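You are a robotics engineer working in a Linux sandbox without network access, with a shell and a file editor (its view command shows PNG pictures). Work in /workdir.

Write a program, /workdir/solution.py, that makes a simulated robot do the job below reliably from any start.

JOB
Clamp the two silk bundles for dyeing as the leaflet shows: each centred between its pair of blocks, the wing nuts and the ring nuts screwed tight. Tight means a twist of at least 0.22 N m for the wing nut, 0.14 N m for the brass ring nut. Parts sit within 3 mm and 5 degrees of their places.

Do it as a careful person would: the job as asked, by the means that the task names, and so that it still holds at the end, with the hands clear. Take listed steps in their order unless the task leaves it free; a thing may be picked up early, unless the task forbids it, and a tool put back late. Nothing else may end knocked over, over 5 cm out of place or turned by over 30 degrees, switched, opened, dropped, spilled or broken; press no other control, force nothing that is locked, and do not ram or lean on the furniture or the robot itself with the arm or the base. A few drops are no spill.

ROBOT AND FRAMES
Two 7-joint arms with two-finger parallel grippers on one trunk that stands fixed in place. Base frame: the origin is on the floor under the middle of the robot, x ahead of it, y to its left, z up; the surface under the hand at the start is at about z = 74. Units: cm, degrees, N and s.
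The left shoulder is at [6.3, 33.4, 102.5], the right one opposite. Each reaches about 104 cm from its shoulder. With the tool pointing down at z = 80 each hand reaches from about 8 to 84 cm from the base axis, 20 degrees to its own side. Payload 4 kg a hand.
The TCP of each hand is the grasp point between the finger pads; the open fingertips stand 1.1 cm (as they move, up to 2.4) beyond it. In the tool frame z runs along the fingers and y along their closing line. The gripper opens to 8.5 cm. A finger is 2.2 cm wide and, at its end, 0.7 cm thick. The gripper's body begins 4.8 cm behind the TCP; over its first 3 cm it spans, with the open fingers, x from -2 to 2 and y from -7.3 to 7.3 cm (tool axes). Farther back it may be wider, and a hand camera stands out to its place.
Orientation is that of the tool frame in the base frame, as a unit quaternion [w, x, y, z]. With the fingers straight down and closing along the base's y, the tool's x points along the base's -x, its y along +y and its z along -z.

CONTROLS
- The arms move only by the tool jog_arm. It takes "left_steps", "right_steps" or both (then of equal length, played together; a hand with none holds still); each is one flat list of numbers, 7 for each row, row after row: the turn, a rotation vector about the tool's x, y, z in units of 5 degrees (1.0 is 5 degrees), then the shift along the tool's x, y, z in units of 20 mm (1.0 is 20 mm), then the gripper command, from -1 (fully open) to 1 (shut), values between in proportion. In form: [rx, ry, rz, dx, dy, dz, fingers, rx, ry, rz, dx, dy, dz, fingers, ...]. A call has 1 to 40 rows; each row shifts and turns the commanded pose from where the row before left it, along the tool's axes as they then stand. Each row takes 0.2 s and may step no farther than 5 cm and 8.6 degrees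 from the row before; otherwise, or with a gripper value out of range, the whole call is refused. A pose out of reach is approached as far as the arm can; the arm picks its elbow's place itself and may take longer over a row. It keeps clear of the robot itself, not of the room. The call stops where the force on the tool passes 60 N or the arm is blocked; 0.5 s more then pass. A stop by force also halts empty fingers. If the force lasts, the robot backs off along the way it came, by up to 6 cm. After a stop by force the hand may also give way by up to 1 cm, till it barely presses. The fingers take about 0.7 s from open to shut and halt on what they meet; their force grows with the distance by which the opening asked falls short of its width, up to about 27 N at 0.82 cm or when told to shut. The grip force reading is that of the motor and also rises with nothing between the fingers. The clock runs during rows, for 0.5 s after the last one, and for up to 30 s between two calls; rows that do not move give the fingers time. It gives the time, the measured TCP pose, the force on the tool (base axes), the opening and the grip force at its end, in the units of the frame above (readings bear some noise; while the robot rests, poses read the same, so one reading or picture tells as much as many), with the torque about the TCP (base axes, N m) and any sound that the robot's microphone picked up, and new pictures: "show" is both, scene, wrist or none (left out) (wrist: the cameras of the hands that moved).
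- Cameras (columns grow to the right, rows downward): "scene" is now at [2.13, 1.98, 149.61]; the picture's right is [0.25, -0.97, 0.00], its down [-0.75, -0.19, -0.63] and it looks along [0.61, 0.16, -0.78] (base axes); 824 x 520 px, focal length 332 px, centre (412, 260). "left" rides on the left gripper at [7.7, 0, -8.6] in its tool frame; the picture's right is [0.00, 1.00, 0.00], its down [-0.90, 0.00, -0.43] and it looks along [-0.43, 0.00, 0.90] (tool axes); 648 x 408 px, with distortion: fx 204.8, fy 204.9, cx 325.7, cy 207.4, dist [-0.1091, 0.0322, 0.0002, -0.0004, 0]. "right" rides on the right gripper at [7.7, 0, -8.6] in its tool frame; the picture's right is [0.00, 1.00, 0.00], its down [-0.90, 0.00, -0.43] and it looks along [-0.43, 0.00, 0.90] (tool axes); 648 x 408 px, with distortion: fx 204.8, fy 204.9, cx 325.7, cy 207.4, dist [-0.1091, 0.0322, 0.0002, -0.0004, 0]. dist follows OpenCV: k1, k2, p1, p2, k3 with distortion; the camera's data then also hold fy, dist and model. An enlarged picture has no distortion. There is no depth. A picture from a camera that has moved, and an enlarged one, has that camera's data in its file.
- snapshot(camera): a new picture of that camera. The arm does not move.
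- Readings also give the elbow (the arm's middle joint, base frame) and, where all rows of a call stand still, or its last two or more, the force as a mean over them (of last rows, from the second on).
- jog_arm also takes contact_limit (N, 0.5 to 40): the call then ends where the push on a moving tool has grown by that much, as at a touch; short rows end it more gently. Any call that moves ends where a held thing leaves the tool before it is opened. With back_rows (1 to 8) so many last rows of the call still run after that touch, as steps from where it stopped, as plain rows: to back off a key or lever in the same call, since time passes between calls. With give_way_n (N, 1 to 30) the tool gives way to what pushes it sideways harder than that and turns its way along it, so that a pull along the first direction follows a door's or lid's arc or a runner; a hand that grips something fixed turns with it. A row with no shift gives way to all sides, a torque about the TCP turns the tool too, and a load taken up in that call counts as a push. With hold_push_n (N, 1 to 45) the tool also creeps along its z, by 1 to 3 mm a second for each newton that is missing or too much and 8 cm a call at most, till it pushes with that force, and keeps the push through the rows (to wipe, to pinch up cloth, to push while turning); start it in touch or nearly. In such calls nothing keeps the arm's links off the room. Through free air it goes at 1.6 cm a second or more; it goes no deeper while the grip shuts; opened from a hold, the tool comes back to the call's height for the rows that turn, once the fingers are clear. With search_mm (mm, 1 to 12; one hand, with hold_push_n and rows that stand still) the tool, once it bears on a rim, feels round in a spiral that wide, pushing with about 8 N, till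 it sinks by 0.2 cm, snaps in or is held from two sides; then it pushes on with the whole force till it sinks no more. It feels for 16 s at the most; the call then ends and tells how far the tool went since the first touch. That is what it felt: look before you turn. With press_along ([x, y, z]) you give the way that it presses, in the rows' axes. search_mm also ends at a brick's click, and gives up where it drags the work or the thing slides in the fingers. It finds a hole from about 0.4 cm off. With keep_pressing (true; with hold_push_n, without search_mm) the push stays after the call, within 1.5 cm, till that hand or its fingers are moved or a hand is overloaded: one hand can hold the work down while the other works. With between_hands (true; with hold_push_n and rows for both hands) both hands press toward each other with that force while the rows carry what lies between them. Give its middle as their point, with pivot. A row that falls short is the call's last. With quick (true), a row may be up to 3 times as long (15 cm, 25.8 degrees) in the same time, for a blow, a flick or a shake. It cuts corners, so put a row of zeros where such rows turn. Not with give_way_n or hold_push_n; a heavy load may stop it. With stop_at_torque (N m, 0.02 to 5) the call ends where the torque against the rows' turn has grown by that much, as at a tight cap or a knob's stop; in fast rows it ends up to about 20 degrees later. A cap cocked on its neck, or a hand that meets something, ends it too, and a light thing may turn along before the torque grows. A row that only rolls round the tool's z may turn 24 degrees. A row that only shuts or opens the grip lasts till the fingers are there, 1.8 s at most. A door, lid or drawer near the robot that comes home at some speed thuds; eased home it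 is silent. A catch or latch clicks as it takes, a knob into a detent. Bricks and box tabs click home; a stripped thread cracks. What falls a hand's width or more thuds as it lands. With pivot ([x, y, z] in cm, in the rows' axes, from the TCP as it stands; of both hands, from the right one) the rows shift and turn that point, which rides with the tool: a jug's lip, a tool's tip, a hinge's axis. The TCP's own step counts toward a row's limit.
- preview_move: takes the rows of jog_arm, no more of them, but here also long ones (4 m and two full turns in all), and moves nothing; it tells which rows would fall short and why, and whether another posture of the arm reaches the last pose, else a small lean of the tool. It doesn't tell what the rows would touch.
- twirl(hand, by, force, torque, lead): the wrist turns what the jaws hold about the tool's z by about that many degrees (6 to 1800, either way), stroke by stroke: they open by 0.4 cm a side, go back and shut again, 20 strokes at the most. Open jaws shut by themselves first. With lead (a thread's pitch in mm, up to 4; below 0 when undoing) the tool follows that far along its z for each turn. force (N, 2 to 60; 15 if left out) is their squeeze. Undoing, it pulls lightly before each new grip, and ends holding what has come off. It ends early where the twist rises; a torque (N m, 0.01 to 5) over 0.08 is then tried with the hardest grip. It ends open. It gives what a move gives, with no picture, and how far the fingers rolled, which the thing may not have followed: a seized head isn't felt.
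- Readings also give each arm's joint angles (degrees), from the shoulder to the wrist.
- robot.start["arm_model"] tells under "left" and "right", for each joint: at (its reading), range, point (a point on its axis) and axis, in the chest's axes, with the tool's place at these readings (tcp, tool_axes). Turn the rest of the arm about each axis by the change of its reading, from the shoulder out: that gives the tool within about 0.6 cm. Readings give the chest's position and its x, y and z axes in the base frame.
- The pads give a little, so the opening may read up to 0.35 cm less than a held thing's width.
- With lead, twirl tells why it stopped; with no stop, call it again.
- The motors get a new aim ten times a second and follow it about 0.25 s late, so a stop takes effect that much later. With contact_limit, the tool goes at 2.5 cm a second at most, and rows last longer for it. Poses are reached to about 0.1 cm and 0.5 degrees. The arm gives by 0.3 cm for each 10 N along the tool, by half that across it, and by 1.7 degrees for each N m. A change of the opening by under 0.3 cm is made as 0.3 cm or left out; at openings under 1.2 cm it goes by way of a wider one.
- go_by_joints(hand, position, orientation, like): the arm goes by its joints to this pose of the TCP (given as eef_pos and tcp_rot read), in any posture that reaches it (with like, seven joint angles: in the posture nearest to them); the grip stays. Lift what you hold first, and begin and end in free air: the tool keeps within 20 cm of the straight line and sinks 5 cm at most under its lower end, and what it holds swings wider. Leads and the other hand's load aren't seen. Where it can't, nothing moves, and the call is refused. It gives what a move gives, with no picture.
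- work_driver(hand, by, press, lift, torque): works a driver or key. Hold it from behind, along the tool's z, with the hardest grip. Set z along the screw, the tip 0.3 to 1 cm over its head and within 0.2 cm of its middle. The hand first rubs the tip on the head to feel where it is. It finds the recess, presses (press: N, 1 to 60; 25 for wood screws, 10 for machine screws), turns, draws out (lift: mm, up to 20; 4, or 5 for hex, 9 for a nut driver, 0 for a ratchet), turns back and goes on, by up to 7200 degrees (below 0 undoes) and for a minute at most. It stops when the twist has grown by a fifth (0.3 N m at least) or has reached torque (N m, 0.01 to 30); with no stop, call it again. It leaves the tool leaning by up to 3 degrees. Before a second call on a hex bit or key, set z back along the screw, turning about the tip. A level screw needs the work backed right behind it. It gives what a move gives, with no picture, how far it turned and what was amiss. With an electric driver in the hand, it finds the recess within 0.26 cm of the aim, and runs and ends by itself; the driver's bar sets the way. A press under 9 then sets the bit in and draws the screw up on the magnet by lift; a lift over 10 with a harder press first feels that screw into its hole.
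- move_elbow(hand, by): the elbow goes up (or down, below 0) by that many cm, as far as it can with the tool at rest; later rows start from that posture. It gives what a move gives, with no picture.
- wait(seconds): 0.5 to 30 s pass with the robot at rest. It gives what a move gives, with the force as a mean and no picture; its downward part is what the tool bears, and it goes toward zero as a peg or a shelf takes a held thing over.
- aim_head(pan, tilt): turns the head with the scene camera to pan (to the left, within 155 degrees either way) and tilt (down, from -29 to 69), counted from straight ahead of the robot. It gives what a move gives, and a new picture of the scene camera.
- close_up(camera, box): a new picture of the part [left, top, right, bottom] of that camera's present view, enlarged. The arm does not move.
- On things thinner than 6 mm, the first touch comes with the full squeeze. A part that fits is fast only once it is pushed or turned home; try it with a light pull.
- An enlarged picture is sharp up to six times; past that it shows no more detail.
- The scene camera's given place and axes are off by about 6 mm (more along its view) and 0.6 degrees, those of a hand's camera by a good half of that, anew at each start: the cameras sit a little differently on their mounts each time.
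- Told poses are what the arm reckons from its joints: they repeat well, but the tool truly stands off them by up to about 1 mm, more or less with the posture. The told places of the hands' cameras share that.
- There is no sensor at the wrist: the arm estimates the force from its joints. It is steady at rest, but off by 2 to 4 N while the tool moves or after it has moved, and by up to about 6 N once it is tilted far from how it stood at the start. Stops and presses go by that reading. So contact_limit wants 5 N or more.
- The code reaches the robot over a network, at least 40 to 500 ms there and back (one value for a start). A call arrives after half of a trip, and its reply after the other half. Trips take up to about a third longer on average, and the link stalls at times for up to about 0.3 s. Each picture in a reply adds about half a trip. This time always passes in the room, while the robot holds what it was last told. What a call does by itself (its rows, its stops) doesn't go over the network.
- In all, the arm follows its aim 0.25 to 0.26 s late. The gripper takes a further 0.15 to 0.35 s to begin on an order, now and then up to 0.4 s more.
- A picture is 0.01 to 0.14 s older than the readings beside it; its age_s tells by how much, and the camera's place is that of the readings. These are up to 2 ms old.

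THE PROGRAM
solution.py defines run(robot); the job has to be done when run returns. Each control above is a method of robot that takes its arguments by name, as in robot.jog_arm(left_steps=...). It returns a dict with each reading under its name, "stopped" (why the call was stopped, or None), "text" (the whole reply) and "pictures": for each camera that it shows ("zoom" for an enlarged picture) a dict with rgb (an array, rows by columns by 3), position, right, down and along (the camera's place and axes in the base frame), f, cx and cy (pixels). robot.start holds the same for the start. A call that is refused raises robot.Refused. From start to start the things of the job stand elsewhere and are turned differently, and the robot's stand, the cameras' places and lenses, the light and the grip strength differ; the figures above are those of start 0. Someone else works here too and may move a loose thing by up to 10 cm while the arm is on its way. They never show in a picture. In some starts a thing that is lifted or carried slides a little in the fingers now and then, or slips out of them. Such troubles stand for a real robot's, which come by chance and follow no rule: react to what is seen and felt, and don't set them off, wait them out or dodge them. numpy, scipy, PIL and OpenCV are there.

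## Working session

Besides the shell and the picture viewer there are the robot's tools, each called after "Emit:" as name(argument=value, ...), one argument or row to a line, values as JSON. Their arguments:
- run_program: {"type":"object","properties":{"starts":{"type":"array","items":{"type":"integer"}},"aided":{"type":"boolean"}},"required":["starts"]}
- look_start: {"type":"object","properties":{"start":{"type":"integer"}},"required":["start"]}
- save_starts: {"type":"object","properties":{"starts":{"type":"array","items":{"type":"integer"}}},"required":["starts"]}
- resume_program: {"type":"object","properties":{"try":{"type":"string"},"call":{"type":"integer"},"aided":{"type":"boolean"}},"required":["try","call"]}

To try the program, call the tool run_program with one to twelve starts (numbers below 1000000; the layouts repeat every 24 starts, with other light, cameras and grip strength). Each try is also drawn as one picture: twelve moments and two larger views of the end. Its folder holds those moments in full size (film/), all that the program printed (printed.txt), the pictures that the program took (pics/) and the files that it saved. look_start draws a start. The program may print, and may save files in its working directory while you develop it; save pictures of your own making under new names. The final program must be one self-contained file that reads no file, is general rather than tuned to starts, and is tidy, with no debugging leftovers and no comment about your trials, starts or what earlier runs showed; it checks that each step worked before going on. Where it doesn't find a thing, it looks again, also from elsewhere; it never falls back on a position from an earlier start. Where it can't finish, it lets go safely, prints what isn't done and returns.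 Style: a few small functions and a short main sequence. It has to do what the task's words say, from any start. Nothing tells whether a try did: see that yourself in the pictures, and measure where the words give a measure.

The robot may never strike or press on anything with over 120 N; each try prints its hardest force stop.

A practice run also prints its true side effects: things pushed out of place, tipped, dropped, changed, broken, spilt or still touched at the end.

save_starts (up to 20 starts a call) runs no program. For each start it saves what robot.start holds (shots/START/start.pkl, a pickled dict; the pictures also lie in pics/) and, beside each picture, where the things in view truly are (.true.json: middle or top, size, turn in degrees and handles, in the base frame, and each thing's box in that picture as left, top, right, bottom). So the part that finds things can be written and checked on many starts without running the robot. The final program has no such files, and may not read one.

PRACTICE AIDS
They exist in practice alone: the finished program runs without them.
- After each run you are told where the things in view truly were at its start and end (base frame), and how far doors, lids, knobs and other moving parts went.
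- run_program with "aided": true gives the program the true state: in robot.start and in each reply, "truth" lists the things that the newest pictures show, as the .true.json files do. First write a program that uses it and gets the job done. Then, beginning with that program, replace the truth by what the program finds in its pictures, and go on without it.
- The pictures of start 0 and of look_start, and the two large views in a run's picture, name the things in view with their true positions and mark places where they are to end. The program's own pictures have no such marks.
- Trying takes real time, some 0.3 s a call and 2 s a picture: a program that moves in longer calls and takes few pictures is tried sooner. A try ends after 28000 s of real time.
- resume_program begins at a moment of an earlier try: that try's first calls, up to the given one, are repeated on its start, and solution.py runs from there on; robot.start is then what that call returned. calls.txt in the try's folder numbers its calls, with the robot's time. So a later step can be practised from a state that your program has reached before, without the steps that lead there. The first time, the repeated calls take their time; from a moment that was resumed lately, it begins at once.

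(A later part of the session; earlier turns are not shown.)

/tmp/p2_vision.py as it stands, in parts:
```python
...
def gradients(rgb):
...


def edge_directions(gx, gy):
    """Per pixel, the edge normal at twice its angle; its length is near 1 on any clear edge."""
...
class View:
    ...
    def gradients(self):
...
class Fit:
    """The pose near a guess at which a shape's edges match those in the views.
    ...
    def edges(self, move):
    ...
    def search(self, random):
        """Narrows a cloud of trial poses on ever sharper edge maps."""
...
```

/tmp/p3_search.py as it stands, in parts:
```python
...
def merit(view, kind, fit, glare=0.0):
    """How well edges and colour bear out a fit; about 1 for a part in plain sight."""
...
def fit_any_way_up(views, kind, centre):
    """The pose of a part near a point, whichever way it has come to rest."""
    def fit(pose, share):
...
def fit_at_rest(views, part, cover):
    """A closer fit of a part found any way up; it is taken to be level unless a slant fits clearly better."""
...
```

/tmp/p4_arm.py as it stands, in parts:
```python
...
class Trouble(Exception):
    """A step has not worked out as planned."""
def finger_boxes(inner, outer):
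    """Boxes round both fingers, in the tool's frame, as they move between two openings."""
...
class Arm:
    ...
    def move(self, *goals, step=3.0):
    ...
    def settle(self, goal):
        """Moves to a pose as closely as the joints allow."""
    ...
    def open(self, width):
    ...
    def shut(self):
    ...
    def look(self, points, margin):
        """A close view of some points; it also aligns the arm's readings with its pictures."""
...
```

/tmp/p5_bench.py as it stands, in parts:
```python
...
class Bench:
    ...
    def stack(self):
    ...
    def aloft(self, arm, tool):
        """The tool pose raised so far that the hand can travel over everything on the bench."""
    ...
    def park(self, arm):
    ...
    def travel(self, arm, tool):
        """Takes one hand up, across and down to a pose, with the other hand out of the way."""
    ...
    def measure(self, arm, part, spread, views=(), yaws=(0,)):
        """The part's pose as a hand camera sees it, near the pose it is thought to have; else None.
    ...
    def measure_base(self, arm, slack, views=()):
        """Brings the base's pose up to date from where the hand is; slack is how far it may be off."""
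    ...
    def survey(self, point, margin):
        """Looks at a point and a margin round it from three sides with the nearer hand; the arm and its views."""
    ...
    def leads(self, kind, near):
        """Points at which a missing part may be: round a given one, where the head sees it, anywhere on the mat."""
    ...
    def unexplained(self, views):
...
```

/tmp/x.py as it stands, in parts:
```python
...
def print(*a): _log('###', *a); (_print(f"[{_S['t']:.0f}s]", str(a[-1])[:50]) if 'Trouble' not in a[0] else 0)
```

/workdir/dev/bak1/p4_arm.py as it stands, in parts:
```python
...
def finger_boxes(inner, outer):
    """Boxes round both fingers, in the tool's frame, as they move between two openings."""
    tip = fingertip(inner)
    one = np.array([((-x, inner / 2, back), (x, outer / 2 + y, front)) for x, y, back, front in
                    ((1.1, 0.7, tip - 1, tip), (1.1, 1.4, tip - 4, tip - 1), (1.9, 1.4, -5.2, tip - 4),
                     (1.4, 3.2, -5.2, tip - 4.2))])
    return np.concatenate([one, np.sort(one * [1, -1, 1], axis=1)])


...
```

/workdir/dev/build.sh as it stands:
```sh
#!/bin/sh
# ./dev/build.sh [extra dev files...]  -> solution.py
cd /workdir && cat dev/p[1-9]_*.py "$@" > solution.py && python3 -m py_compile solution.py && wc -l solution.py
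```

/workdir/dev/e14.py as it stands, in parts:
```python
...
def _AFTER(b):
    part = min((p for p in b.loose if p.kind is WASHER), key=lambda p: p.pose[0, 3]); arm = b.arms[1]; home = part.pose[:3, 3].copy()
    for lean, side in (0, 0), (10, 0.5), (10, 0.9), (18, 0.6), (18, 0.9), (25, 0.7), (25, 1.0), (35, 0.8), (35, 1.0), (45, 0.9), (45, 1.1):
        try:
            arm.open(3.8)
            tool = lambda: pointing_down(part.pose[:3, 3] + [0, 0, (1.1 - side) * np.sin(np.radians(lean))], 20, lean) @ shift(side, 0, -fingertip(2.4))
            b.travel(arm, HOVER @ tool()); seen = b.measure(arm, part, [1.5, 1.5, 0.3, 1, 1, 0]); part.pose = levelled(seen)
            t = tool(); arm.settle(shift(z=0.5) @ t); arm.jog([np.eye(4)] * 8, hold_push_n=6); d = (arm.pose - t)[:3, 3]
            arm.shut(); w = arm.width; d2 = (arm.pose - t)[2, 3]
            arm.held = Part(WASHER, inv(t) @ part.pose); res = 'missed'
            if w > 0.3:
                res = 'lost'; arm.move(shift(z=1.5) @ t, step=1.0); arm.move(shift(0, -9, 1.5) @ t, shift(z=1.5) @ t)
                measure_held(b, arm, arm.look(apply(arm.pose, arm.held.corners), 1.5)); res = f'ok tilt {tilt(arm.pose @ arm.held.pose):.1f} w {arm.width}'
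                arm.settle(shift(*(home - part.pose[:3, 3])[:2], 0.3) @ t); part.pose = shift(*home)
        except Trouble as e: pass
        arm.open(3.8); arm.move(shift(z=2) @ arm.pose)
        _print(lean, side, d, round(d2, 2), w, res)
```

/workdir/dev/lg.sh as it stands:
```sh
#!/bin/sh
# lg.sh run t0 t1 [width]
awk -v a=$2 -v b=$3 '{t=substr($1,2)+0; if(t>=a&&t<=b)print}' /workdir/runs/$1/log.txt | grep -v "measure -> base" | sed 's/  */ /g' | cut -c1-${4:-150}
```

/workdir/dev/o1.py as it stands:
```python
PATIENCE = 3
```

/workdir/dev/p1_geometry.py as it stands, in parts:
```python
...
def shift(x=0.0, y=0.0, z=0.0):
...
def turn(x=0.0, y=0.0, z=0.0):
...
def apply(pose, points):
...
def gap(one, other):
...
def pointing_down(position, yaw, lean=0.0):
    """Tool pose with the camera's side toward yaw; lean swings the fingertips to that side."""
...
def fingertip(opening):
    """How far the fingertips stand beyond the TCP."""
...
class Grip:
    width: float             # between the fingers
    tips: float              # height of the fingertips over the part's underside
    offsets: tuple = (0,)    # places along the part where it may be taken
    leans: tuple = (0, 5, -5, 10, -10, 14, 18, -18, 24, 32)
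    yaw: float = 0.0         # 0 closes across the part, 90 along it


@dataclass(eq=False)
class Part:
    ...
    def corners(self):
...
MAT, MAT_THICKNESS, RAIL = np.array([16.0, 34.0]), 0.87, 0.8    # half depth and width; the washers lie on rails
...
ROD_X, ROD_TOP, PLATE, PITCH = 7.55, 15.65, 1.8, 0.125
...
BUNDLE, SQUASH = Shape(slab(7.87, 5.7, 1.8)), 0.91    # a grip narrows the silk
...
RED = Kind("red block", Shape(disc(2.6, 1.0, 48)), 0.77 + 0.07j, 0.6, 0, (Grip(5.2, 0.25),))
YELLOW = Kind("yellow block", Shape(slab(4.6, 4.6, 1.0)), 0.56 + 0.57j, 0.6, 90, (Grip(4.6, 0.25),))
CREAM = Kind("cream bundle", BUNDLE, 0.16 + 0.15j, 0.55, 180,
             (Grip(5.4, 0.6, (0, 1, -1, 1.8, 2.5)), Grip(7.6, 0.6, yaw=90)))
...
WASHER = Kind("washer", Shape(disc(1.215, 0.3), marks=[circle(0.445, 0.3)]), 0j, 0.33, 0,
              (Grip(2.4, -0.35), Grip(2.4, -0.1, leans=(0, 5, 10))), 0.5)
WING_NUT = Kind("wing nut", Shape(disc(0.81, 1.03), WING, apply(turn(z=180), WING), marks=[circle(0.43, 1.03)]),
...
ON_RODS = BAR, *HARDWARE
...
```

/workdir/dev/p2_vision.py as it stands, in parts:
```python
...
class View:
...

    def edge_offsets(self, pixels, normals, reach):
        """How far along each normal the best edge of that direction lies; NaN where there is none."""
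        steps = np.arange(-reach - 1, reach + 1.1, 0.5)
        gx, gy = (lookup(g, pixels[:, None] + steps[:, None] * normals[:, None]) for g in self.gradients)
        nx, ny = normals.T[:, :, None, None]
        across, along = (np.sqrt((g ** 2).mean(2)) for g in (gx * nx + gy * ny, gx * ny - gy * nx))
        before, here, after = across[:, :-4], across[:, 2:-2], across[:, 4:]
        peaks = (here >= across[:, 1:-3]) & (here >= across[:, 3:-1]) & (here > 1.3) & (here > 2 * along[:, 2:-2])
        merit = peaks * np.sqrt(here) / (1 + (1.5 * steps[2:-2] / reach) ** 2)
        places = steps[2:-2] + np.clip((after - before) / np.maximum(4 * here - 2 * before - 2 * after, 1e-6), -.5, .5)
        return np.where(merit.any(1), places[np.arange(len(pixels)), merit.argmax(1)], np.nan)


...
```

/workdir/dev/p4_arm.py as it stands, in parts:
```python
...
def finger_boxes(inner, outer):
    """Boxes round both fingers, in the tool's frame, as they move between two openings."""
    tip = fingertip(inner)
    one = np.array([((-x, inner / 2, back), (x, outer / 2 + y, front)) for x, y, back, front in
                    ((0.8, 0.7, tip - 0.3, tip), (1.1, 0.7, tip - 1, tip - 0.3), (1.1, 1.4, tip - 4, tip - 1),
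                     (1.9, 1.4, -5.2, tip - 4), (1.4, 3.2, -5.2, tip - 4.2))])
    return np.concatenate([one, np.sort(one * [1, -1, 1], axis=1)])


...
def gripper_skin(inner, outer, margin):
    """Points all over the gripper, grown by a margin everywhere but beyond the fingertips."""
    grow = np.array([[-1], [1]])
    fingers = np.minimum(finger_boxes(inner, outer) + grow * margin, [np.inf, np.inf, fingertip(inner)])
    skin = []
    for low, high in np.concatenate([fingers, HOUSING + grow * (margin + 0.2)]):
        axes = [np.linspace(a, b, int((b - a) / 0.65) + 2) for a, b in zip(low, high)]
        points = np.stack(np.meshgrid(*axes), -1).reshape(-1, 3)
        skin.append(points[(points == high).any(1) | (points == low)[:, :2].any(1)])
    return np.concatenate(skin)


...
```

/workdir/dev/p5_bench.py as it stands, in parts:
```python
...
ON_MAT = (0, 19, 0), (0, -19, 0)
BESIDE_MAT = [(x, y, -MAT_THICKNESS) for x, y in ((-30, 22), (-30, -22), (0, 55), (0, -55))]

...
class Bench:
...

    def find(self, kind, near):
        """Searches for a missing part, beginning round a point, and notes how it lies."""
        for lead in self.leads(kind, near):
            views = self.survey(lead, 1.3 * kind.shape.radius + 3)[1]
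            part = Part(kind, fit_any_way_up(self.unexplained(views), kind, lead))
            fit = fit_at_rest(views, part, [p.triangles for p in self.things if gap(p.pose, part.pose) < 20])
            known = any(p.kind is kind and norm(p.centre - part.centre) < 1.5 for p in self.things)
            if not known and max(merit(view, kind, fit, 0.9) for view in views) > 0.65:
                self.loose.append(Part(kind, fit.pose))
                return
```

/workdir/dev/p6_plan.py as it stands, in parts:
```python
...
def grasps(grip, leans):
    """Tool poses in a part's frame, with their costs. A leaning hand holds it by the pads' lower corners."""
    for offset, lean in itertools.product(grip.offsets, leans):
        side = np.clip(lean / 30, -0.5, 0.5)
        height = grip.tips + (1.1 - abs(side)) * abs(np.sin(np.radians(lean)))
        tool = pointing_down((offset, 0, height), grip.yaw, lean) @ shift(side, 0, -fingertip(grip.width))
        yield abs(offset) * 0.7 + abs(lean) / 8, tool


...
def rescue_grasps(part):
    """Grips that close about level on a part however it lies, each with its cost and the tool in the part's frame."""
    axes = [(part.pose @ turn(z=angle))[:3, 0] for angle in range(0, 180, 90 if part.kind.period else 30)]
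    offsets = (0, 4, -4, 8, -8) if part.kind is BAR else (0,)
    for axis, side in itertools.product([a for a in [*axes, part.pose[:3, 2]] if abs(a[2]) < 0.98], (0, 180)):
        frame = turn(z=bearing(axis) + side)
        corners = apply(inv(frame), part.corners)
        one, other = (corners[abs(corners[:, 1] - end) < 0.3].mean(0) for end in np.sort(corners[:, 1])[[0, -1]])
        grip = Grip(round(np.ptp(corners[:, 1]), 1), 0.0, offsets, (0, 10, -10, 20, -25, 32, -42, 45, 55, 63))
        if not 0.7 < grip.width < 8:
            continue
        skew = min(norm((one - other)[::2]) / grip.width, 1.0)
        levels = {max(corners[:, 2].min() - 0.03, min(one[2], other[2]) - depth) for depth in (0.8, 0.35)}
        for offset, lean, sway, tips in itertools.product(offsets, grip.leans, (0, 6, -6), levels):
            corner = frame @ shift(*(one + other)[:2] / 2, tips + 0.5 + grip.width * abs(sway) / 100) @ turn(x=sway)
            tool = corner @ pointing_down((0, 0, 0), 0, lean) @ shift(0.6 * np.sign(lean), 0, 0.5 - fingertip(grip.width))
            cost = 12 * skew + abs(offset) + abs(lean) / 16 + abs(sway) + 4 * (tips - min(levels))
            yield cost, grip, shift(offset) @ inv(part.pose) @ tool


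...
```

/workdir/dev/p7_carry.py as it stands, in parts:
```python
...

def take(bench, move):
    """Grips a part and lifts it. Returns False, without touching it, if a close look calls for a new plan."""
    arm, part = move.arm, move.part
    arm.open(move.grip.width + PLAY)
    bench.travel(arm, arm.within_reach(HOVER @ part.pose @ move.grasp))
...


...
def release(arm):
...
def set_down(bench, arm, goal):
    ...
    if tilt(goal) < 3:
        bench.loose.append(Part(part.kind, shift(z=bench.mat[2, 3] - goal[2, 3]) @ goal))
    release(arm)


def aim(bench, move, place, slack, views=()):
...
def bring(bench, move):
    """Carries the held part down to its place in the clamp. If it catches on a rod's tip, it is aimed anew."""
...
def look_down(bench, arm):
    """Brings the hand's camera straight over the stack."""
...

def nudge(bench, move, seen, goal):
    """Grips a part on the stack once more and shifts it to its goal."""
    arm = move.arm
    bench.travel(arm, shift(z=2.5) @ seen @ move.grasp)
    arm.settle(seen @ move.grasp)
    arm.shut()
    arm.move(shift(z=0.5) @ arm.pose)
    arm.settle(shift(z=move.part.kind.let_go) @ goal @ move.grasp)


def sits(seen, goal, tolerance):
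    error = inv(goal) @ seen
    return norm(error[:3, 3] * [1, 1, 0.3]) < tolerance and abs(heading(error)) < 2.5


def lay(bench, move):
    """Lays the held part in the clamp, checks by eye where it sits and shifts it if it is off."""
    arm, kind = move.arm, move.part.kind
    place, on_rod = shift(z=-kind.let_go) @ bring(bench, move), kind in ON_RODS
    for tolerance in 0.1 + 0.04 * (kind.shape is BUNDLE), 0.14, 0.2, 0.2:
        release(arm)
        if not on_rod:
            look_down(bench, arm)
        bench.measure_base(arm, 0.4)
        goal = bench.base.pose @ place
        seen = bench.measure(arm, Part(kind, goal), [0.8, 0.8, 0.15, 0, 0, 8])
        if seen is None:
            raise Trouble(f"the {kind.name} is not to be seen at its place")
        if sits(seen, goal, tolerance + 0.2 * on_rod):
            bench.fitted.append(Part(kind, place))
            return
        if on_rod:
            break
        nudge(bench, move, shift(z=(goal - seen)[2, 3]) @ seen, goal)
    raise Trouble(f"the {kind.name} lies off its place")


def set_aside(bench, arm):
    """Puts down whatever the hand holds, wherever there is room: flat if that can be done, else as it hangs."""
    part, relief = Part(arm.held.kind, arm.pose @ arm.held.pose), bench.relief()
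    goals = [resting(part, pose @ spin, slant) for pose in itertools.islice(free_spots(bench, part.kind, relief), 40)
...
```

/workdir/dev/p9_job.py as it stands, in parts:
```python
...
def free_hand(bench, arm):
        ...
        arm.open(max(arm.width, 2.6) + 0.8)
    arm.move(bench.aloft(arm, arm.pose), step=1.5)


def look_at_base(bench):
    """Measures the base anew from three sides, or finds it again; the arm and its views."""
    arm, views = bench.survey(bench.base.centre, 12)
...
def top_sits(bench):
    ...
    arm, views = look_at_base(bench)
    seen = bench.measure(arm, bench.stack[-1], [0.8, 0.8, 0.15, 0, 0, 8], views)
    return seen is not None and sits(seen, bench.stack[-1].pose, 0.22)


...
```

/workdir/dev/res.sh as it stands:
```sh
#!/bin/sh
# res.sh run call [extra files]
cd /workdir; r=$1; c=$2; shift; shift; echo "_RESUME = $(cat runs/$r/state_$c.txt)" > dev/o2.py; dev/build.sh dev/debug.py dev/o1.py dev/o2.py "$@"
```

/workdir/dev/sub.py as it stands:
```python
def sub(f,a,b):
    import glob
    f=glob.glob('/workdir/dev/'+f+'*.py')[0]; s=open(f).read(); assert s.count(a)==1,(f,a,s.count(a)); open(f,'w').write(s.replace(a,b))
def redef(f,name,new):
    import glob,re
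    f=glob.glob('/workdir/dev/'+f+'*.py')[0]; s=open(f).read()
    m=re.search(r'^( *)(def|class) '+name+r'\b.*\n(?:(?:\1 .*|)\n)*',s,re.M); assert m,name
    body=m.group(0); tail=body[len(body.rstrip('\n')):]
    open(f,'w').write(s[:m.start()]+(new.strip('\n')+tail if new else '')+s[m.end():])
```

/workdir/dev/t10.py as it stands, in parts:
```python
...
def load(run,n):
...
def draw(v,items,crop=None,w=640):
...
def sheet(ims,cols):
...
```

Emit:
resume_program(
  try="038_start305",
  call=837,
)

```text
start 305: the program crashed; ended at 1397 s after 61 calls; force stops 0; side effects: none; picture: runs/039_start305/film.png
truly, at the start (base frame, cm): clamp base middle [64.0, -0.5, 82.7], turned 129.0 degrees; red round block middle [77.5, -16.0, 75.4], turned 90.0 degrees; red round block middle [68.0, -26.0, 75.4], turned 90.0 degrees; cream silk bundle middle [57.5, 19.0, 75.8], turned 93.0 degrees; clamp bar middle [77.5, 24.0, 75.5], turned 90.0 degrees; yellow square block middle [76.5, -27.7, 75.4], turned 66.0 degrees; yellow square block middle [69.5, -17.8, 75.4], turned 163.0 degrees; pink silk bundle middle [57.5, 30.2, 75.8], turned 88.0 degrees; clamp bar middle [68.0, 24.0, 75.5], turned 90.0 degrees; steel washer middle [77.5, 5.5, 75.8], turned 90.0 degrees; steel washer middle [77.5, -2.5, 75.8], turned 90.0 degrees; wing nut middle [61.0, -15.5, 75.8], turned 90.0 degrees; brass ring nut middle [61.0, -25.5, 77.0], turned 90.0 degrees; wing nut middle [55.5, -15.5, 75.8], turned 90.0 degrees; brass ring nut middle [55.5, -25.5, 77.0], turned 90.0 degrees; blue work board middle [67.0, 1.5, 74.8], turned -90.0 degrees
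truly, at the end (base frame, cm): clamp base middle [64.0, -0.5, 82.7], turned 129.0 degrees; red round block middle [64.0, -0.5, 80.0], turned 71.0 degrees; cream silk bundle middle [64.0, -0.5, 78.6], turned -50.0 degrees; clamp bar middle [64.0, -0.4, 86.0], turned 129.0 degrees; yellow square block middle [64.0, -0.5, 84.9], turned 39.0 degrees; yellow square block middle [64.0, -0.6, 82.2], turned 129.0 degrees; pink silk bundle middle [63.9, -0.4, 83.5], turned 130.0 degrees; clamp bar middle [64.0, -0.4, 81.1], turned 129.0 degrees; steel washer middle [75.7, 3.6, 75.0], turned 84.0 degrees; steel washer middle [54.0, -18.5, 75.0], turned 132.0 degrees; wing nut middle [61.0, -15.5, 75.8], turned 90.0 degrees; brass ring nut middle [61.0, -25.5, 77.0], turned 90.0 degrees; wing nut middle [55.6, -20.0, 75.8], turned 26.0 degrees; brass ring nut middle [55.5, -25.5, 77.0], turned 90.0 degrees; blue work board middle [67.0, 1.5, 74.8], turned -90.0 degrees; clamp leaflet middle [94.0, 1.5, 87.3], turned -90.0 degrees
[1318s] The clamp is built and tight.
0 0 [ 0.04  0.09 -0.08] 0.05 2.21 ok tilt 0.1 w 2.21
10 0.5 [ 0.12  0.01 -0.07] 0.09 2.21 ok tilt 0.2 w 2.21
10 0.9 [ 0.11  0.05 -0.15] -0.01 2.21 lost
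Traceback (most recent call last):
  File "solution.py", line 1706, in run
    if _AFTER: _AFTER(_S['bench'])
               ~~~~~~^^^^^^^^^^^^^
  File "solution.py", line 1717, in _AFTER
    b.travel(arm, HOVER @ tool()); seen = b.measure(arm, part, [1.5, 1.5, 0.3, 1, 1, 0]); part.pose = levelled(seen)
                                                                                                      ~~~~~~~~^^^^^^
  File "solution.py", line 60, in levelled
    return shift(*pose[:3, 3]) @ turn(z=heading(pose))
                  ~~~~^^^^^^^
TypeError: 'NoneType' object is not subscriptable
```

```bash
cd /workdir; sed -i 's/arm.move(shift(0, -9, 1.5) @ t, shift(z=1.5) @ t)/arm.move(shift(0, 0, 8) @ t, shift(z=1) @ t, shift(0, 0, 8) @ t, shift(z=1) @ t); b.robot.wait(seconds=15)/; s/(0, 0), (10, 0.5), (10, 0.9), (18, 0.6)/(18, 0.6)/; s/seen = b.measure(arm, part, \[1.5, 1.5, 0.3, 1, 1, 0\])/seen = b.measure(arm, part, [2.5, 2.5, 0.1, 1, 1, 0])/' dev/e14.py; dev/res.sh 038_start305 837 dev/e14.py
```

```text
1727 solution.py
```

Emit:
resume_program(
  try="038_start305",
  call=837,
)

```text
start 305: the program ran to its end; ended at 1600 s after 138 calls; force stops 0; side effects: none; picture: runs/040_start305/film.png
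truly, at the start (base frame, cm): clamp base middle [64.0, -0.5, 82.7], turned 129.0 degrees; red round block middle [77.5, -16.0, 75.4], turned 90.0 degrees; red round block middle [68.0, -26.0, 75.4], turned 90.0 degrees; cream silk bundle middle [57.5, 19.0, 75.8], turned 93.0 degrees; clamp bar middle [77.5, 24.0, 75.5], turned 90.0 degrees; yellow square block middle [76.5, -27.7, 75.4], turned 66.0 degrees; yellow square block middle [69.5, -17.8, 75.4], turned 163.0 degrees; pink silk bundle middle [57.5, 30.2, 75.8], turned 88.0 degrees; clamp bar middle [68.0, 24.0, 75.5], turned 90.0 degrees; steel washer middle [77.5, 5.5, 75.8], turned 90.0 degrees; steel washer middle [77.5, -2.5, 75.8], turned 90.0 degrees; wing nut middle [61.0, -15.5, 75.8], turned 90.0 degrees; brass ring nut middle [61.0, -25.5, 77.0], turned 90.0 degrees; wing nut middle [55.5, -15.5, 75.8], turned 90.0 degrees; brass ring nut middle [55.5, -25.5, 77.0], turned 90.0 degrees; blue work board middle [67.0, 1.5, 74.8], turned -90.0 degrees
truly, at the end (base frame, cm): clamp base middle [64.0, -0.5, 82.7], turned 129.0 degrees; red round block middle [64.0, -0.5, 80.0], turned 71.0 degrees; red round block middle [64.0, -0.3, 77.2], turned 125.0 degrees; cream silk bundle middle [64.0, -0.5, 78.6], turned -50.0 degrees; clamp bar middle [64.0, -0.4, 86.0], turned 129.0 degrees; yellow square block middle [64.1, -0.5, 84.9], turned 39.0 degrees; yellow square block middle [64.1, -0.6, 82.2], turned 129.0 degrees; pink silk bundle middle [64.0, -0.4, 83.5], turned 130.0 degrees; clamp bar middle [64.0, -0.4, 81.1], turned 129.0 degrees; steel washer middle [75.7, 3.6, 75.0], turned 84.0 degrees; steel washer middle [53.2, -10.5, 75.0], turned 134.0 degrees; wing nut middle [61.0,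 -15.5, 75.8], turned 90.0 degrees; brass ring nut middle [61.0, -25.5, 77.0], turned 90.0 degrees; wing nut middle [55.5, -15.5, 75.8], turned 90.0 degrees; brass ring nut middle [55.5, -25.5, 77.0], turned 90.0 degrees; blue work board middle [67.0, 1.5, 74.8], turned -90.0 degrees
[1318s] The clamp is built and tight.
18 0.6 [ 0.16  0.07 -0.09] 0.04 2.24 ok tilt 0.2 w 2.24
18 0.9 [ 0.15  0.05 -0.07] 0.04 2.21 ok tilt 0.3 w 2.21
25 0.7 [ 0.27  0.02 -0.11] 0.02 2.21 lost
25 1.0 [ 0.26  0.13 -0.09] 0.02 2.24 ok tilt 0.1 w 2.24
35 0.8 [ 0.43  0.18 -0.14] -0.02 2.24 ok tilt 0.8 w 2.24
35 1.0 [ 0.45  0.15 -0.13] -0.01 2.21 ok tilt 0.9 w 2.21
45 0.9 [ 0.65  0.27 -0.14] -0.05 2.21 ok tilt 2.3 w 2.21
45 1.1 [ 0.62  0.23 -0.13] -0.06 0.0 missed
[1600s] END real 373
```

```bash
cd /workdir; for s in 300 302 303 304 305; do echo $s; grep "measure -> in base" runs/038_start$s/log.txt | awk '{if ($7<1 && $7>-1 && $8<1 && $8>-1) printf "%s %s %s | ", $7,$8,$9} END {print ""}'; done;  dev/lg.sh 038_start305 490 530 120 | tail -8; dev/lg.sh 038_start302 676 760 120 | tail -12; grep -E "Trouble" runs/038_start302/log.txt
```

```text
300
0.03 0.02 1.57 | -0.02 -0.03 2.90 | -0.06 -0.12 2.70 | -0.03 0.02 4.50 | 0.08 0.18 5.59 | 0.06 0.01 6.57 | 0.02 -0.03 6.86 | 0.08 -0.09 7.76 | 0.11 -0.03 7.86 | -0.06 0.04 9.41 | 0.06 -0.06 10.56 | 
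302
0.02 0.01 1.64 | -0.10 -0.03 2.86 | 0.03 0.03 4.55 | -0.04 -0.05 5.58 | -0.11 0.03 6.92 | 0.02 -0.00 6.91 | 0.00 0.02 6.83 | -0.07 0.08 7.73 | -0.10 0.09 9.66 | 0.07 -0.10 9.65 | 0.08 -0.08 9.63 | 0.09 -0.10 9.63 | 0.09 -0.08 9.63 | -0.06 -0.00 10.56 | 
303
-0.02 -0.06 1.62 | 0.01 0.03 1.99 | 0.02 -0.00 2.89 | 0.06 -0.06 2.73 | 0.02 -0.09 4.43 | 0.03 -0.00 4.42 | 0.03 -0.00 5.67 | 0.09 0.07 6.53 | 0.00 -0.16 6.69 | 0.04 0.00 6.78 | 0.12 -0.03 7.81 | 0.13 -0.03 7.80 | 0.19 -0.01 9.55 | -0.09 -0.04 9.55 | -0.09 -0.07 9.63 | 0.03 -0.01 10.60 | 
304
0.01 -0.04 1.88 | 0.16 0.05 2.94 | -0.02 0.09 2.89 | -0.04 -0.00 4.50 | 0.14 -0.05 5.65 | 0.05 -0.06 6.63 | 0.04 -0.06 6.82 | -0.05 -0.01 7.82 | 0.05 -0.01 7.86 | 0.01 -0.02 9.59 | 0.01 -0.00 10.60 | 
305
0.03 -0.06 1.91 | 0.23 -0.04 1.86 | 0.15 -0.09 1.70 | 0.01 -0.02 1.57 | 0.02 0.05 1.82 | 0.17 -0.01 2.60 | -0.02 -0.05 2.66 | -0.06 -0.00 2.80 | -0.02 0.01 4.44 | 0.06 -0.01 5.67 | -0.12 0.03 6.59 | -0.08 0.05 6.57 | 0.09 0.01 7.81 | 0.10 0.00 7.82 | 0.04 0.11 9.36 | -0.04 -0.02 9.39 | 0.03 -0.05 10.66 | 
[503s c287] fit51 red s=0.53 at [64.13 -0.67 78.84] y-125.5 t0.6 d 0.03 -0.02 0.03 r 0.2 -0.3 0.2
[503s c287] fit52 red s=0.53 at [64.14 -0.67 78.85] y-124.9 t0.6 d 0.03 -0.02 0.04 r 0.3 -0.4 0.8
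[503s c288] fit53 base s=0.60 at [64.02 -0.52 74.91] y129.1 t0.1 d 0.01 0.02 0.02 r -0.1 0.0 -0.2
[520s c303] fit54 base s=0.65 at [64.02 -0.57 74.89] y129.2 t0.0 d -0.01 -0.04 -0.02 r -0.0 0.0 0.1
[520s c304] fit55 red s=0.84 at [64.03 -0.55 76.46] y-125.8 t0.0 d 0.02 0.02 -0.23 r -0.0 0.0 -0.0
[520s c304] measure -> in base 0.01 -0.02 1.57 r -0.0 0.0 105.0
[520s c304] plan STATE n=1
[520s c304] take cream bundle left at [59.56 16.98 74.99] grasp [-2.36 0. 2.84] lean 18 roll -77>-23 real 516
[706s c424] fit96 base s=0.55 at [59.38 -3.5 74.89] y-89.9 t0.3 d 0.00 -0.00 -0.00 r -0.0 0.3 -0.0
[706s c424] fit97 yellow s=0.64 at [59.36 -3.57 84.52] y-179.9 t0.3 d -0.08 -0.08 0.08 r 0.0 -0.0 -0.1
[706s c424] measure -> in base 0.08 -0.08 9.63 r -0.0 0.0 -90.1
[706s c424] plan STATE n=7
[706s c424] take clamp bar left at [72.49 18.85 74.86] grasp [0. 0. 2.32] lean 0 roll -77>-55 real 707
[725s c430] fit98 bar s=0.73 at [72.55 18.9 74.92] y-89.6 t0.1 d -0.05 0.07 0.06 r -0.1 -0.0 0.0
[725s c430] measure -> in base -22.37 13.22 0.11 r 0.3 -0.0 0.3
[740s c441] take -> True w 4.99
[744s c442] jog l [66.29, 2.01, 95.54] F [-0.5, 0.4, 1.6] Mz 0.11 w 0.0 j [24, 62, -16, 22, 14, 97, 60] stopped in row 1
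[744s c442] >> ['heard: thud']
[744s c442] ### Trouble: the clamp bar has slipped out of the fingers
[744s c442] recover STATE n=7
[365s c213] ### Trouble: the pink bundle has slipped out of the fingers
[619s c372] ### Trouble: the clamp bar has slipped out of the fingers
[744s c442] ### Trouble: the clamp bar has slipped out of the fingers
[938s c549] ### Trouble: the clamp bar has slipped out of the fingers
```

```bash
cd /workdir; dev/lg.sh 038_start305 160 390 100 | grep " red s" | tail -7; cat > /tmp/a.py <<'E'
import re
exec(open('/workdir/dev/t10.py').read())
run='038_start305'; ims=[]
L=open(f'runs/{run}/log.txt').read().split('\n')
for a,b in zip(L,L[1:]):
    m=re.search(r'fit(\d+) red',a)
    if m and re.search(r'in base \S+ \S+ 1\.[5-9]',b):
        d=load(run,int(m.group(1))); v=d['views'][0]; print(m.group(1))
        ims.append(draw(v,[(RED.shape,d['pose'],d['cover'])],apply(d['pose'],RED.shape.corners*1.05),420))
sheet(ims,3)
E
python3 /tmp/a.py
```

```text
[190s c103] fit21 red s=0.50 at [64.12 -0.66 78.71] y39.1 t1.3 d 0.03 0.00 -0.22 r -1.1 -0.5 -0.5
[201s c114] fit24 red s=0.65 at [64.06 -0.47 76.75] y39.2 t0.1 d 0.04 0.06 0.11 r -0.0 0.0 0.0
[295s c172] fit32 red s=0.46 at [63.88 -0.35 76.75] y39.1 t0.1 d -0.11 0.20 0.06 r -0.0 -0.0 0.0
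[326s c194] fit33 red s=0.08 at [59.43 20.54 82.72] y-164.1 t53.3 d 0.45 -0.02 0.62 r 8.8 15.2 14.3
[326s c194] fit34 red s=0.06 at [59.08 20.1 82.67] y-156.4 t0.0 d 0.46 -0.27 0.77 r 0.0 0.0 -0.0
[347s c204] fit35 red s=0.18 at [79.36 17.07 74.94] y-90.5 t76.3 d 0.67 0.05 -0.29 r 0.7 13.3 1.1
[347s c204] fit36 red s=0.30 at [77.71 17.08 74.51] y-91.1 t0.0 d -0.49 0.05 -0.35 r 0.0 0.0 0.0
24
32
41
55
63
```

View /tmp/m.png

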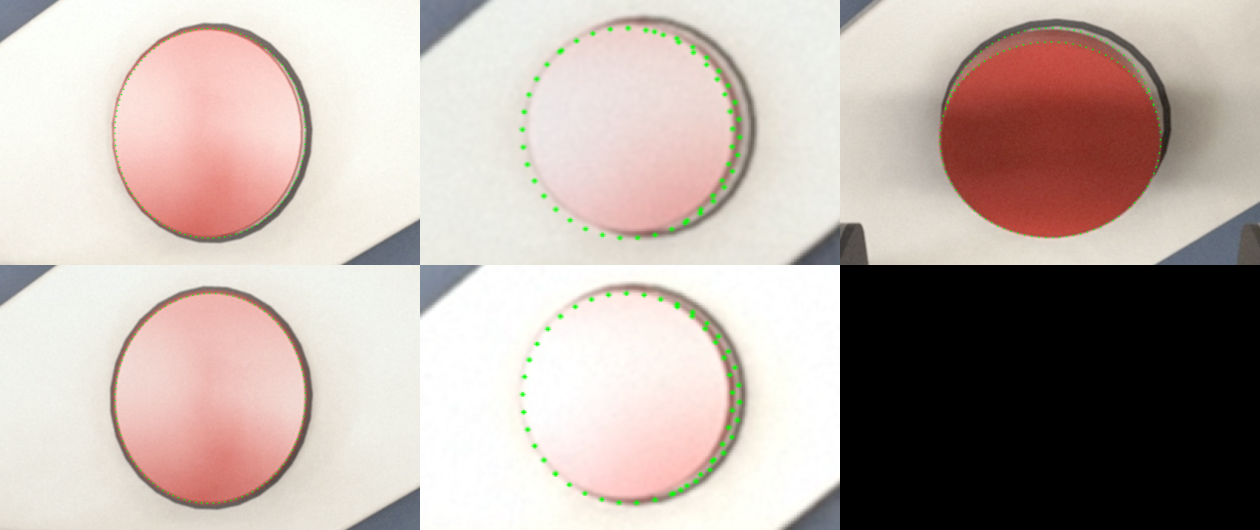

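```bash
cd /workdir; cat > /tmp/a.py <<'E'
import re
exec(open('/workdir/dev/t10.py').read())
def chroma(v):
    v=copy.copy(v); v.__dict__.pop('gradients',None); v.__dict__.pop('directions',None)
    c=v.rgb.astype(np.float32)+30; v.rgb=(c/c.max(2,keepdims=True))**3*255; return v
ims=[]
for run in sorted(glob.glob('runs/025*')+glob.glob('runs/038*')+glob.glob('runs/021*')):
    run=run[5:]; L=open(f'runs/{run}/log.txt').read().split('\n')
    for z,a,b in zip(L,L[1:],L[2:]):
        m=re.search(r'fit(\d+) red',a)
        if m and re.search(r'in base \S+ \S+ (1\.[3-9]|2\.[01])',b) and 'measure -> base' in z:
            n=int(m.group(1)); d=load(run,n); v=d['views'][0]; base=load(run,n-1)['pose']
            if len(d['views'])>1: continue
            f=Fit([chroma(v)],RED.shape,d['guess'],[.8,.8,.5,0,0,0],d['frame'],d['cover'])
            print(run,n,(inv(base)@d['pose'])[:3,3],(inv(base)@f.pose)[:3,3],round(f.support,2))
            if len(sys.argv)>1 and run[-3:] in sys.argv[1:]:
                w=chroma(v); w.rgb=w.rgb.astype(np.uint8)
                ims+=[draw(u,[(RED.shape,f.pose,d['cover'])],apply(d['pose'],RED.shape.corners*1.0),320) for u in (v,w)]
sheet(ims,4)
E
python3 /tmp/a.py 305 304 253 248
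```

```text
021_start241 15 [-0.03  0.04  1.56] [-0.03  0.04  2.24] 0.82
021_start243 15 [-0.09  0.16  1.78] [-0.06  0.11  2.18] 0.78
021_start243 17 [0.09 0.   1.62] [ 0.09 -0.01  2.32] 0.84
021_start244 15 [-0.07  0.03  1.54] [-0.08  0.03  2.3 ] 0.8
021_start246 15 [-0.07  0.12  1.77] [-0.06  0.07  2.24] 0.75
021_start246 17 [-0.01 -0.04  1.6 ] [-0.02 -0.05  2.32] 0.82
021_start249 15 [-0.03 -0.05  1.72] [-0.05 -0.09  2.31] 0.79
021_start250 15 [ 0.03 -0.07  1.91] [ 0.02 -0.17  2.05] 0.67
021_start251 15 [-0.04  0.    1.87] [-0.11  0.02  2.2 ] 0.79
021_start253 15 [-0.01 -0.01  1.53] [-0.02 -0.01  2.27] 0.81
021_start255 15 [0.01 0.07 1.56] [0.01 0.06 2.29] 0.81
025_start244 15 [ 0.01 -0.05  1.81] [-0.01 -0.1   2.28] 0.74
025_start246 15 [-0.06  0.1   1.81] [-0.05  0.05  2.27] 0.74
025_start248 19 [-0.05 -0.02  1.87] [-0.11 -0.04  2.28] 0.79
025_start250 17 [-0.   -0.02  1.52] [ 0.01 -0.04  2.35] 0.82
025_start251 15 [-0.02  0.02  1.56] [-0.03  0.01  2.35] 0.82
025_start253 17 [-0.08 -0.07  1.49] [-0.09 -0.07  2.23] 0.78
025_start253 19 [-0.06 -0.04  1.5 ] [-0.06 -0.04  2.26] 0.81
038_start300 20 [0.03 0.02 1.57] [0.03 0.01 2.35] 0.81
038_start301 15 [ 0.02 -0.02  1.63] [ 0.02 -0.04  2.24] 0.83
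038_start302 15 [0.02 0.01 1.64] [0.01 0.01 2.29] 0.82
038_start303 20 [-0.02 -0.06  1.62] [-0.02 -0.08  2.32] 0.83
038_start304 28 [ 0.01 -0.04  1.88] [ 0.06 -0.08  2.14] 0.78
038_start305 24 [ 0.03 -0.06  1.91] [ 0.08 -0.12  2.14] 0.78
038_start305 55 [ 0.01 -0.02  1.57] [-0.01 -0.03  2.31] 0.81
```

View /tmp/m.png

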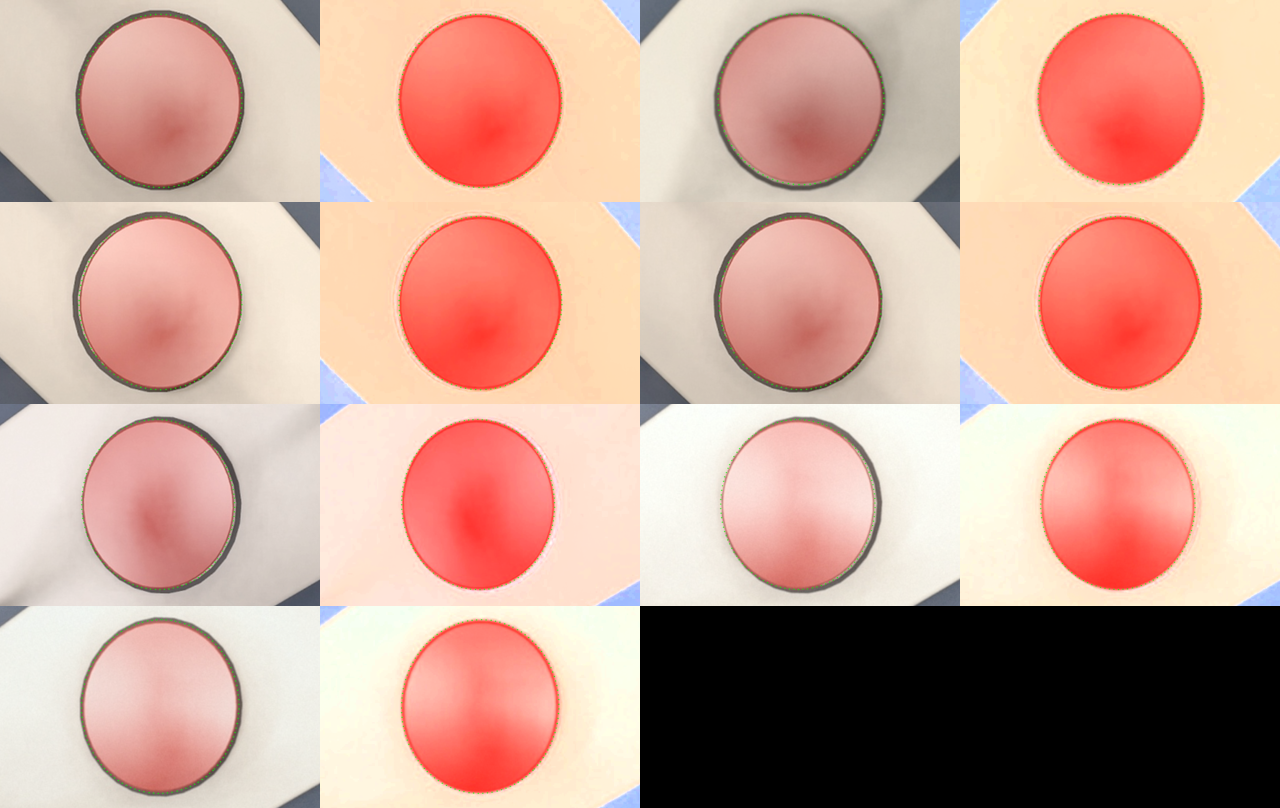

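```bash
cd /workdir; python3 - <<'E'
exec(open('/workdir/dev/sub.py').read())
sub('p2','''    def edge_offsets(self''','''    def without_greys(self):
        """A copy in which only changes of colour count as edges."""
        view, rgb = copy.copy(self), self.rgb + np.float32(120)
        view.gradients = gradients(255 * (rgb / rgb.max(2, keepdims=True)) ** 3)
        view.directions = edge_directions(*view.gradients)
        return view

    def edge_offsets(self''')
sub('p1','''    yaw: float = 0.0         # 0 closes across the part, 90 along it
''','''    yaw: float = 0.0         # 0 closes across the part, 90 along it
    corner: float = 0.5      # how far toward the pads' lower corners a leaning hand holds it
''')
sub('p1','Grip(2.4, -0.1, leans=(0, 5, 10))','Grip(2.4, -0.12, corner=0.8)')
sub('p6','side = np.clip(lean / 30, -0.5, 0.5)','side = grip.corner * np.clip(lean / 15, -1, 1)')
sub('p6','''"""Tool poses in a part's frame, with their costs. A leaning hand holds it by the pads' lower corners."""''','''"""Tool poses in a part's frame, with their costs."""''')
sub('p4','''((0.8, 0.7, tip - 0.3, tip), (1.1, 0.7, tip - 1, tip - 0.3), (1.1, 1.4, tip - 4, tip - 1),''','''((1.1, 0.7, tip - 1, tip), (1.1, 1.4, tip - 4, tip - 1),''')
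sub('p4','''    fingers = np.minimum(finger_boxes(inner, outer) + grow * margin, [np.inf, np.inf, fingertip(inner)])
''','''    fingers = np.minimum(finger_boxes(inner, outer) + grow * [margin - 0.1, margin, margin],
                         [np.inf, np.inf, fingertip(inner)])
''')
sub('p6','''            corner = frame @ shift(*(one + other)[:2] / 2, tips + 0.5 + grip.width * abs(sway) / 100) @ turn(x=sway)
            tool = corner @ pointing_down((0, 0, 0), 0, lean) @ shift(0.6 * np.sign(lean), 0, 0.5 - fingertip(grip.width))
''','''            hand = turn(x=sway) @ pointing_down((0, 0, 0), 0, lean)
            rise = np.abs(hand[2, :3]) @ [0.35, grip.width / 2, 0.35]
            tool = frame @ shift(*(one + other)[:2] / 2, tips + rise) @ hand
            tool = tool @ shift(0.75 * np.sign(lean), 0, 0.35 - fingertip(grip.width))
''')
# take / nudge / lay
sub('p7','''    arm.shut()
    if arm.width < 0.25 or usual and abs(arm.width - move.grip.width) > 0.45:
        raise Trouble(f"the fingers have not closed on the {part.kind.name}")
    arm.held = Part(part.kind, inv(move.grasp))
''','''    close_on(move)
''')
sub('p7','''def take(bench, move):''','''def close_on(move):
    arm, kind = move.arm, move.part.kind
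    arm.shut()
    if arm.width < 0.25 or move.grip in kind.grips and abs(arm.width - move.grip.width) > 0.45:
        raise Trouble(f"the fingers have not closed on the {kind.name}")
    arm.held = Part(kind, inv(move.grasp))


def take(bench, move):''')
sub('p7','''        bench.loose.append(Part(part.kind, shift(z=bench.mat[2, 3] - goal[2, 3]) @ goal))
    release(arm)
''','''        bench.loose.append(Part(part.kind, shift(z=bench.mat[2, 3] - goal[2, 3]) @ goal))
    release(arm)
    bench.park(arm)
''')
redef('p7','nudge','''
def nudge(bench, move, seen, goal):
    """Grips a part on the stack once more and holds it over its goal."""
    arm = move.arm
    bench.travel(arm, shift(z=2.5) @ seen @ move.grasp)
    arm.settle(seen @ move.grasp)
    close_on(move)
    arm.move(shift(z=0.5) @ arm.pose)
    arm.settle(shift(z=move.part.kind.let_go) @ goal @ move.grasp)


def measure_laid(bench, arm, part, views=()):
    """The pose of a part near its place in the clamp, or None. The ring printed under the first one is left out."""
    views = views or [arm.look(part.corners, 1.6)]
    if (part.pose - bench.base.pose)[2, 3] < PLATE + 0.5:
        views = [view.without_greys() for view in views]
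    seen = bench.measure(arm, part, [0.8, 0.8, 0.15 if part.kind in ON_RODS else 0.8, 0, 0, 8], views)
    if seen is not None and abs((part.pose - seen)[2, 3]) < 0.65:
        return shift(z=(part.pose - seen)[2, 3]) @ seen
''')
sub('p7','return norm(error[:3, 3] * [1, 1, 0.3]) < tolerance','return norm(error[:2, 3]) < tolerance')
redef('p7','lay','''
def lay(bench, move):
    """Lays the held part in the clamp, checks by eye where it sits and shifts it if it is off."""
    arm, kind = move.arm, move.part.kind
    place, on_rod = shift(z=-kind.let_go) @ bring(bench, move), kind in ON_RODS
    for tolerance in 0.13 if kind.shape is BUNDLE else 0.09, 0.13, 0.2, 0.2:
        tool = shift(z=-kind.let_go) @ arm.pose
        release(arm)
        if not on_rod:
            look_down(bench, arm)
        bench.measure_base(arm, 0.4)
        goal = bench.base.pose @ place
        seen = measure_laid(bench, arm, Part(kind, goal))
        if seen is None:
            raise Trouble(f"the {kind.name} is not to be seen at its place")
        if sits(seen, goal, tolerance + 0.25 * on_rod):
            bench.fitted.append(Part(kind, place))
            return
        if on_rod:
            break
        as_before = shift(z=(seen @ move.grasp - tool)[2, 3]) @ inv(seen) @ tool
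        same = gap(as_before, move.grasp) < 0.35
        nudge(bench, replace(move, grasp=as_before) if same else move, seen, goal)
    raise Trouble(f"the {kind.name} lies off its place")
''')
sub('p9','''    seen = bench.measure(arm, bench.stack[-1], [0.8, 0.8, 0.15, 0, 0, 8], views)
''','''    seen = measure_laid(bench, arm, bench.stack[-1], views)
''')
sub('p9','''    arm.move(bench.aloft(arm, arm.pose), step=1.5)


def look_at_base''','''    arm.move(bench.aloft(arm, arm.pose), step=1.5)
    bench.park(arm)


def look_at_base''')
redef('p5','find','''
    def find(self, kind, near):
        """Searches for a missing part, beginning round a point, and notes how it lies."""
        for lead in self.leads(kind, near):
            if (np.abs(apply(inv(self.mat), lead)[:2]) > MAT + 14).any():
                continue
            views = self.survey(lead, 1.3 * kind.shape.radius + 3)[1]
            part = Part(kind, fit_any_way_up(self.unexplained(views), kind, lead))
            fit = fit_at_rest(views, part, [p.triangles for p in self.things if gap(p.pose, part.pose) < 20])
            known = any(p.kind is kind and norm(p.centre - part.centre) < 1.5 for p in self.things)
            if not known and max(merit(view, kind, fit, 0.9) for view in views) > 0.65:
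                level = Part(kind, fit.pose).corners[:, 2].min() - self.mat[2, 3]
                self.loose.append(Part(kind, shift(z=-level * (abs(level) < 0.35)) @ fit.pose))
                return
''')
sub('p5','BESIDE_MAT = [(x, y, -MAT_THICKNESS) for x, y in ((-30, 22), (-30, -22), (0, 55), (0, -55))]','BESIDE_MAT = [(-8, y, -MAT_THICKNESS) for y in (-30, 0, 30)]')
E
sed -i 's/^def chroma(v):/def chroma(v): return v.without_greys()\ndef chroma0(v):/' /tmp/a.py; python3 /tmp/a.py 305 | awk '{print $1, $(NF-3), $(NF-2), $(NF-1), $NF}' | tail -12
```

```text
025_start248 -0.04 2.2 ] 0.83
025_start250 0.01 -0.04 2.23] 0.83
025_start251 [-0.03 0.01 2.25] 0.83
025_start253 [-0.08 -0.07 2.17] 0.81
025_start253 [-0.06 -0.04 2.16] 0.83
038_start300 [0.03 0.01 2.23] 0.82
038_start301 0.03 -0.04 2.17] 0.83
038_start302 [0.01 0.02 2.18] 0.83
038_start303 -0.08 2.2 ] 0.84
038_start304 0.05 -0.08 2.09] 0.81
038_start305 0.08 -0.12 2.11] 0.82
038_start305 [-0.01 -0.04 2.22] 0.82
```

```bash
cd /workdir; cat > /tmp/a.py <<'E'
import re
exec(open('/workdir/dev/t10.py').read())
out={}
for run in sorted(glob.glob('runs/025*')+glob.glob('runs/038*')):
    run=run[5:]; L=open(f'runs/{run}/log.txt').read().split('\n')
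    for z,a,b in zip(L,L[1:],L[2:]):
        m=re.search(r'fit(\d+) (red|bundle|yellow)',a); k=re.search(r'in base (-?0\.\S+) (-?0\.\S+) (\S+)',b)
        if m and k and 'measure -> base' in z:
            n=int(m.group(1)); d=load(run,n); base=load(run,n-1)['pose']; vs=d['views']; h=round((d['guess']-base)[2,3],1)
            if h<2.3: vs=[v.without_greys() for v in vs]
            sh=dict(red=RED,bundle=CREAM,yellow=YELLOW)[m.group(2)]
            f=Fit(vs,sh.shape,d['guess'],[.8,.8,.8,0,0,8*(sh.period>0)],d['frame'],d['cover'])
            out.setdefault((h,len(vs)),[]).append(f"{(f.pose-d['guess'])[2,3]:+.2f}/{f.support:.2f}"+('*'+run[-3:] if norm((f.pose-d['pose'])[:2,3])>0.04 else ''))
for k in sorted(out): print(k,' '.join(out[k]))
E
OMP_NUM_THREADS=1 python3 /tmp/a.py
```

```text
(np.float64(1.8), 1) +0.35/0.80*244 +0.40/0.79*246 +0.40/0.83*248 +0.43/0.83 +0.45/0.83 +0.37/0.81 +0.36/0.83 +0.44/0.82 +0.37/0.83 +0.39/0.83 +0.40/0.84 +0.29/0.81*304 +0.31/0.82*305 +0.42/0.82
(np.float64(1.8), 3) +0.57/0.07*301 +0.48/0.06*301 +0.49/0.06*301 +0.10/0.57*303 +0.19/0.55*305 +0.08/0.57*305
(np.float64(2.8), 1) +0.15/0.43 +0.10/0.41 -0.11/0.37 +0.08/0.45 +0.14/0.47 +0.15/0.50 +0.17/0.50 +0.11/0.51 -0.14/0.37 -1.12/0.45*301 -1.14/0.43*301 -0.55/0.42*301 +0.04/0.42 +0.11/0.39 +0.16/0.47 +0.08/0.45 -0.32/0.44 -0.16/0.43
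(np.float64(2.8), 3) -0.12/0.41 -0.14/0.38 -0.11/0.35 -0.14/0.36 -0.09/0.38 +0.01/0.34
(np.float64(4.6), 1) -0.46/0.64*244 -0.16/0.62 -0.19/0.65 -0.19/0.62 -0.17/0.61 -0.45/0.65*251 -0.43/0.66*253 -0.40/0.65*253 -0.10/0.62 -0.08/0.64 -0.06/0.64 -1.07/0.64*301 -0.06/0.58 -0.19/0.62 -0.20/0.63 -0.12/0.59 -0.45/0.66
(np.float64(6.8), 1) -0.14/0.76 -0.18/0.76*244 -0.22/0.78 -0.30/0.71 -0.17/0.77 -0.15/0.77 -0.11/0.81 -0.15/0.79 -0.24/0.77*300 -0.14/0.74*302 +0.12/0.76 -0.27/0.72 -0.14/0.77 -0.12/0.72 -0.16/0.75 -0.44/0.75 -0.45/0.77
(np.float64(6.8), 3) +0.04/0.61 +0.03/0.60 +0.02/0.57
(np.float64(7.8), 1) +0.04/0.64 -0.04/0.65 -0.06/0.65 -0.05/0.65 -0.02/0.64 +0.01/0.64 -0.04/0.66 -0.08/0.65 +0.01/0.66 +0.03/0.56 +0.01/0.64
(np.float64(7.8), 3) +0.06/0.53 -0.00/0.54 +0.07/0.51 +0.02/0.51
(np.float64(9.5), 1) -0.16/0.78 -0.01/0.76 -0.12/0.80 -0.18/0.77 -0.13/0.79 -0.06/0.80 -0.13/0.77 +0.11/0.80 +0.10/0.79 -0.09/0.76 -0.00/0.76 -0.03/0.74 -0.19/0.76 -0.19/0.75*305
(np.float64(9.5), 3) +0.12/0.60 +0.09/0.62 +0.10/0.63 +0.10/0.64 +0.08/0.63
```

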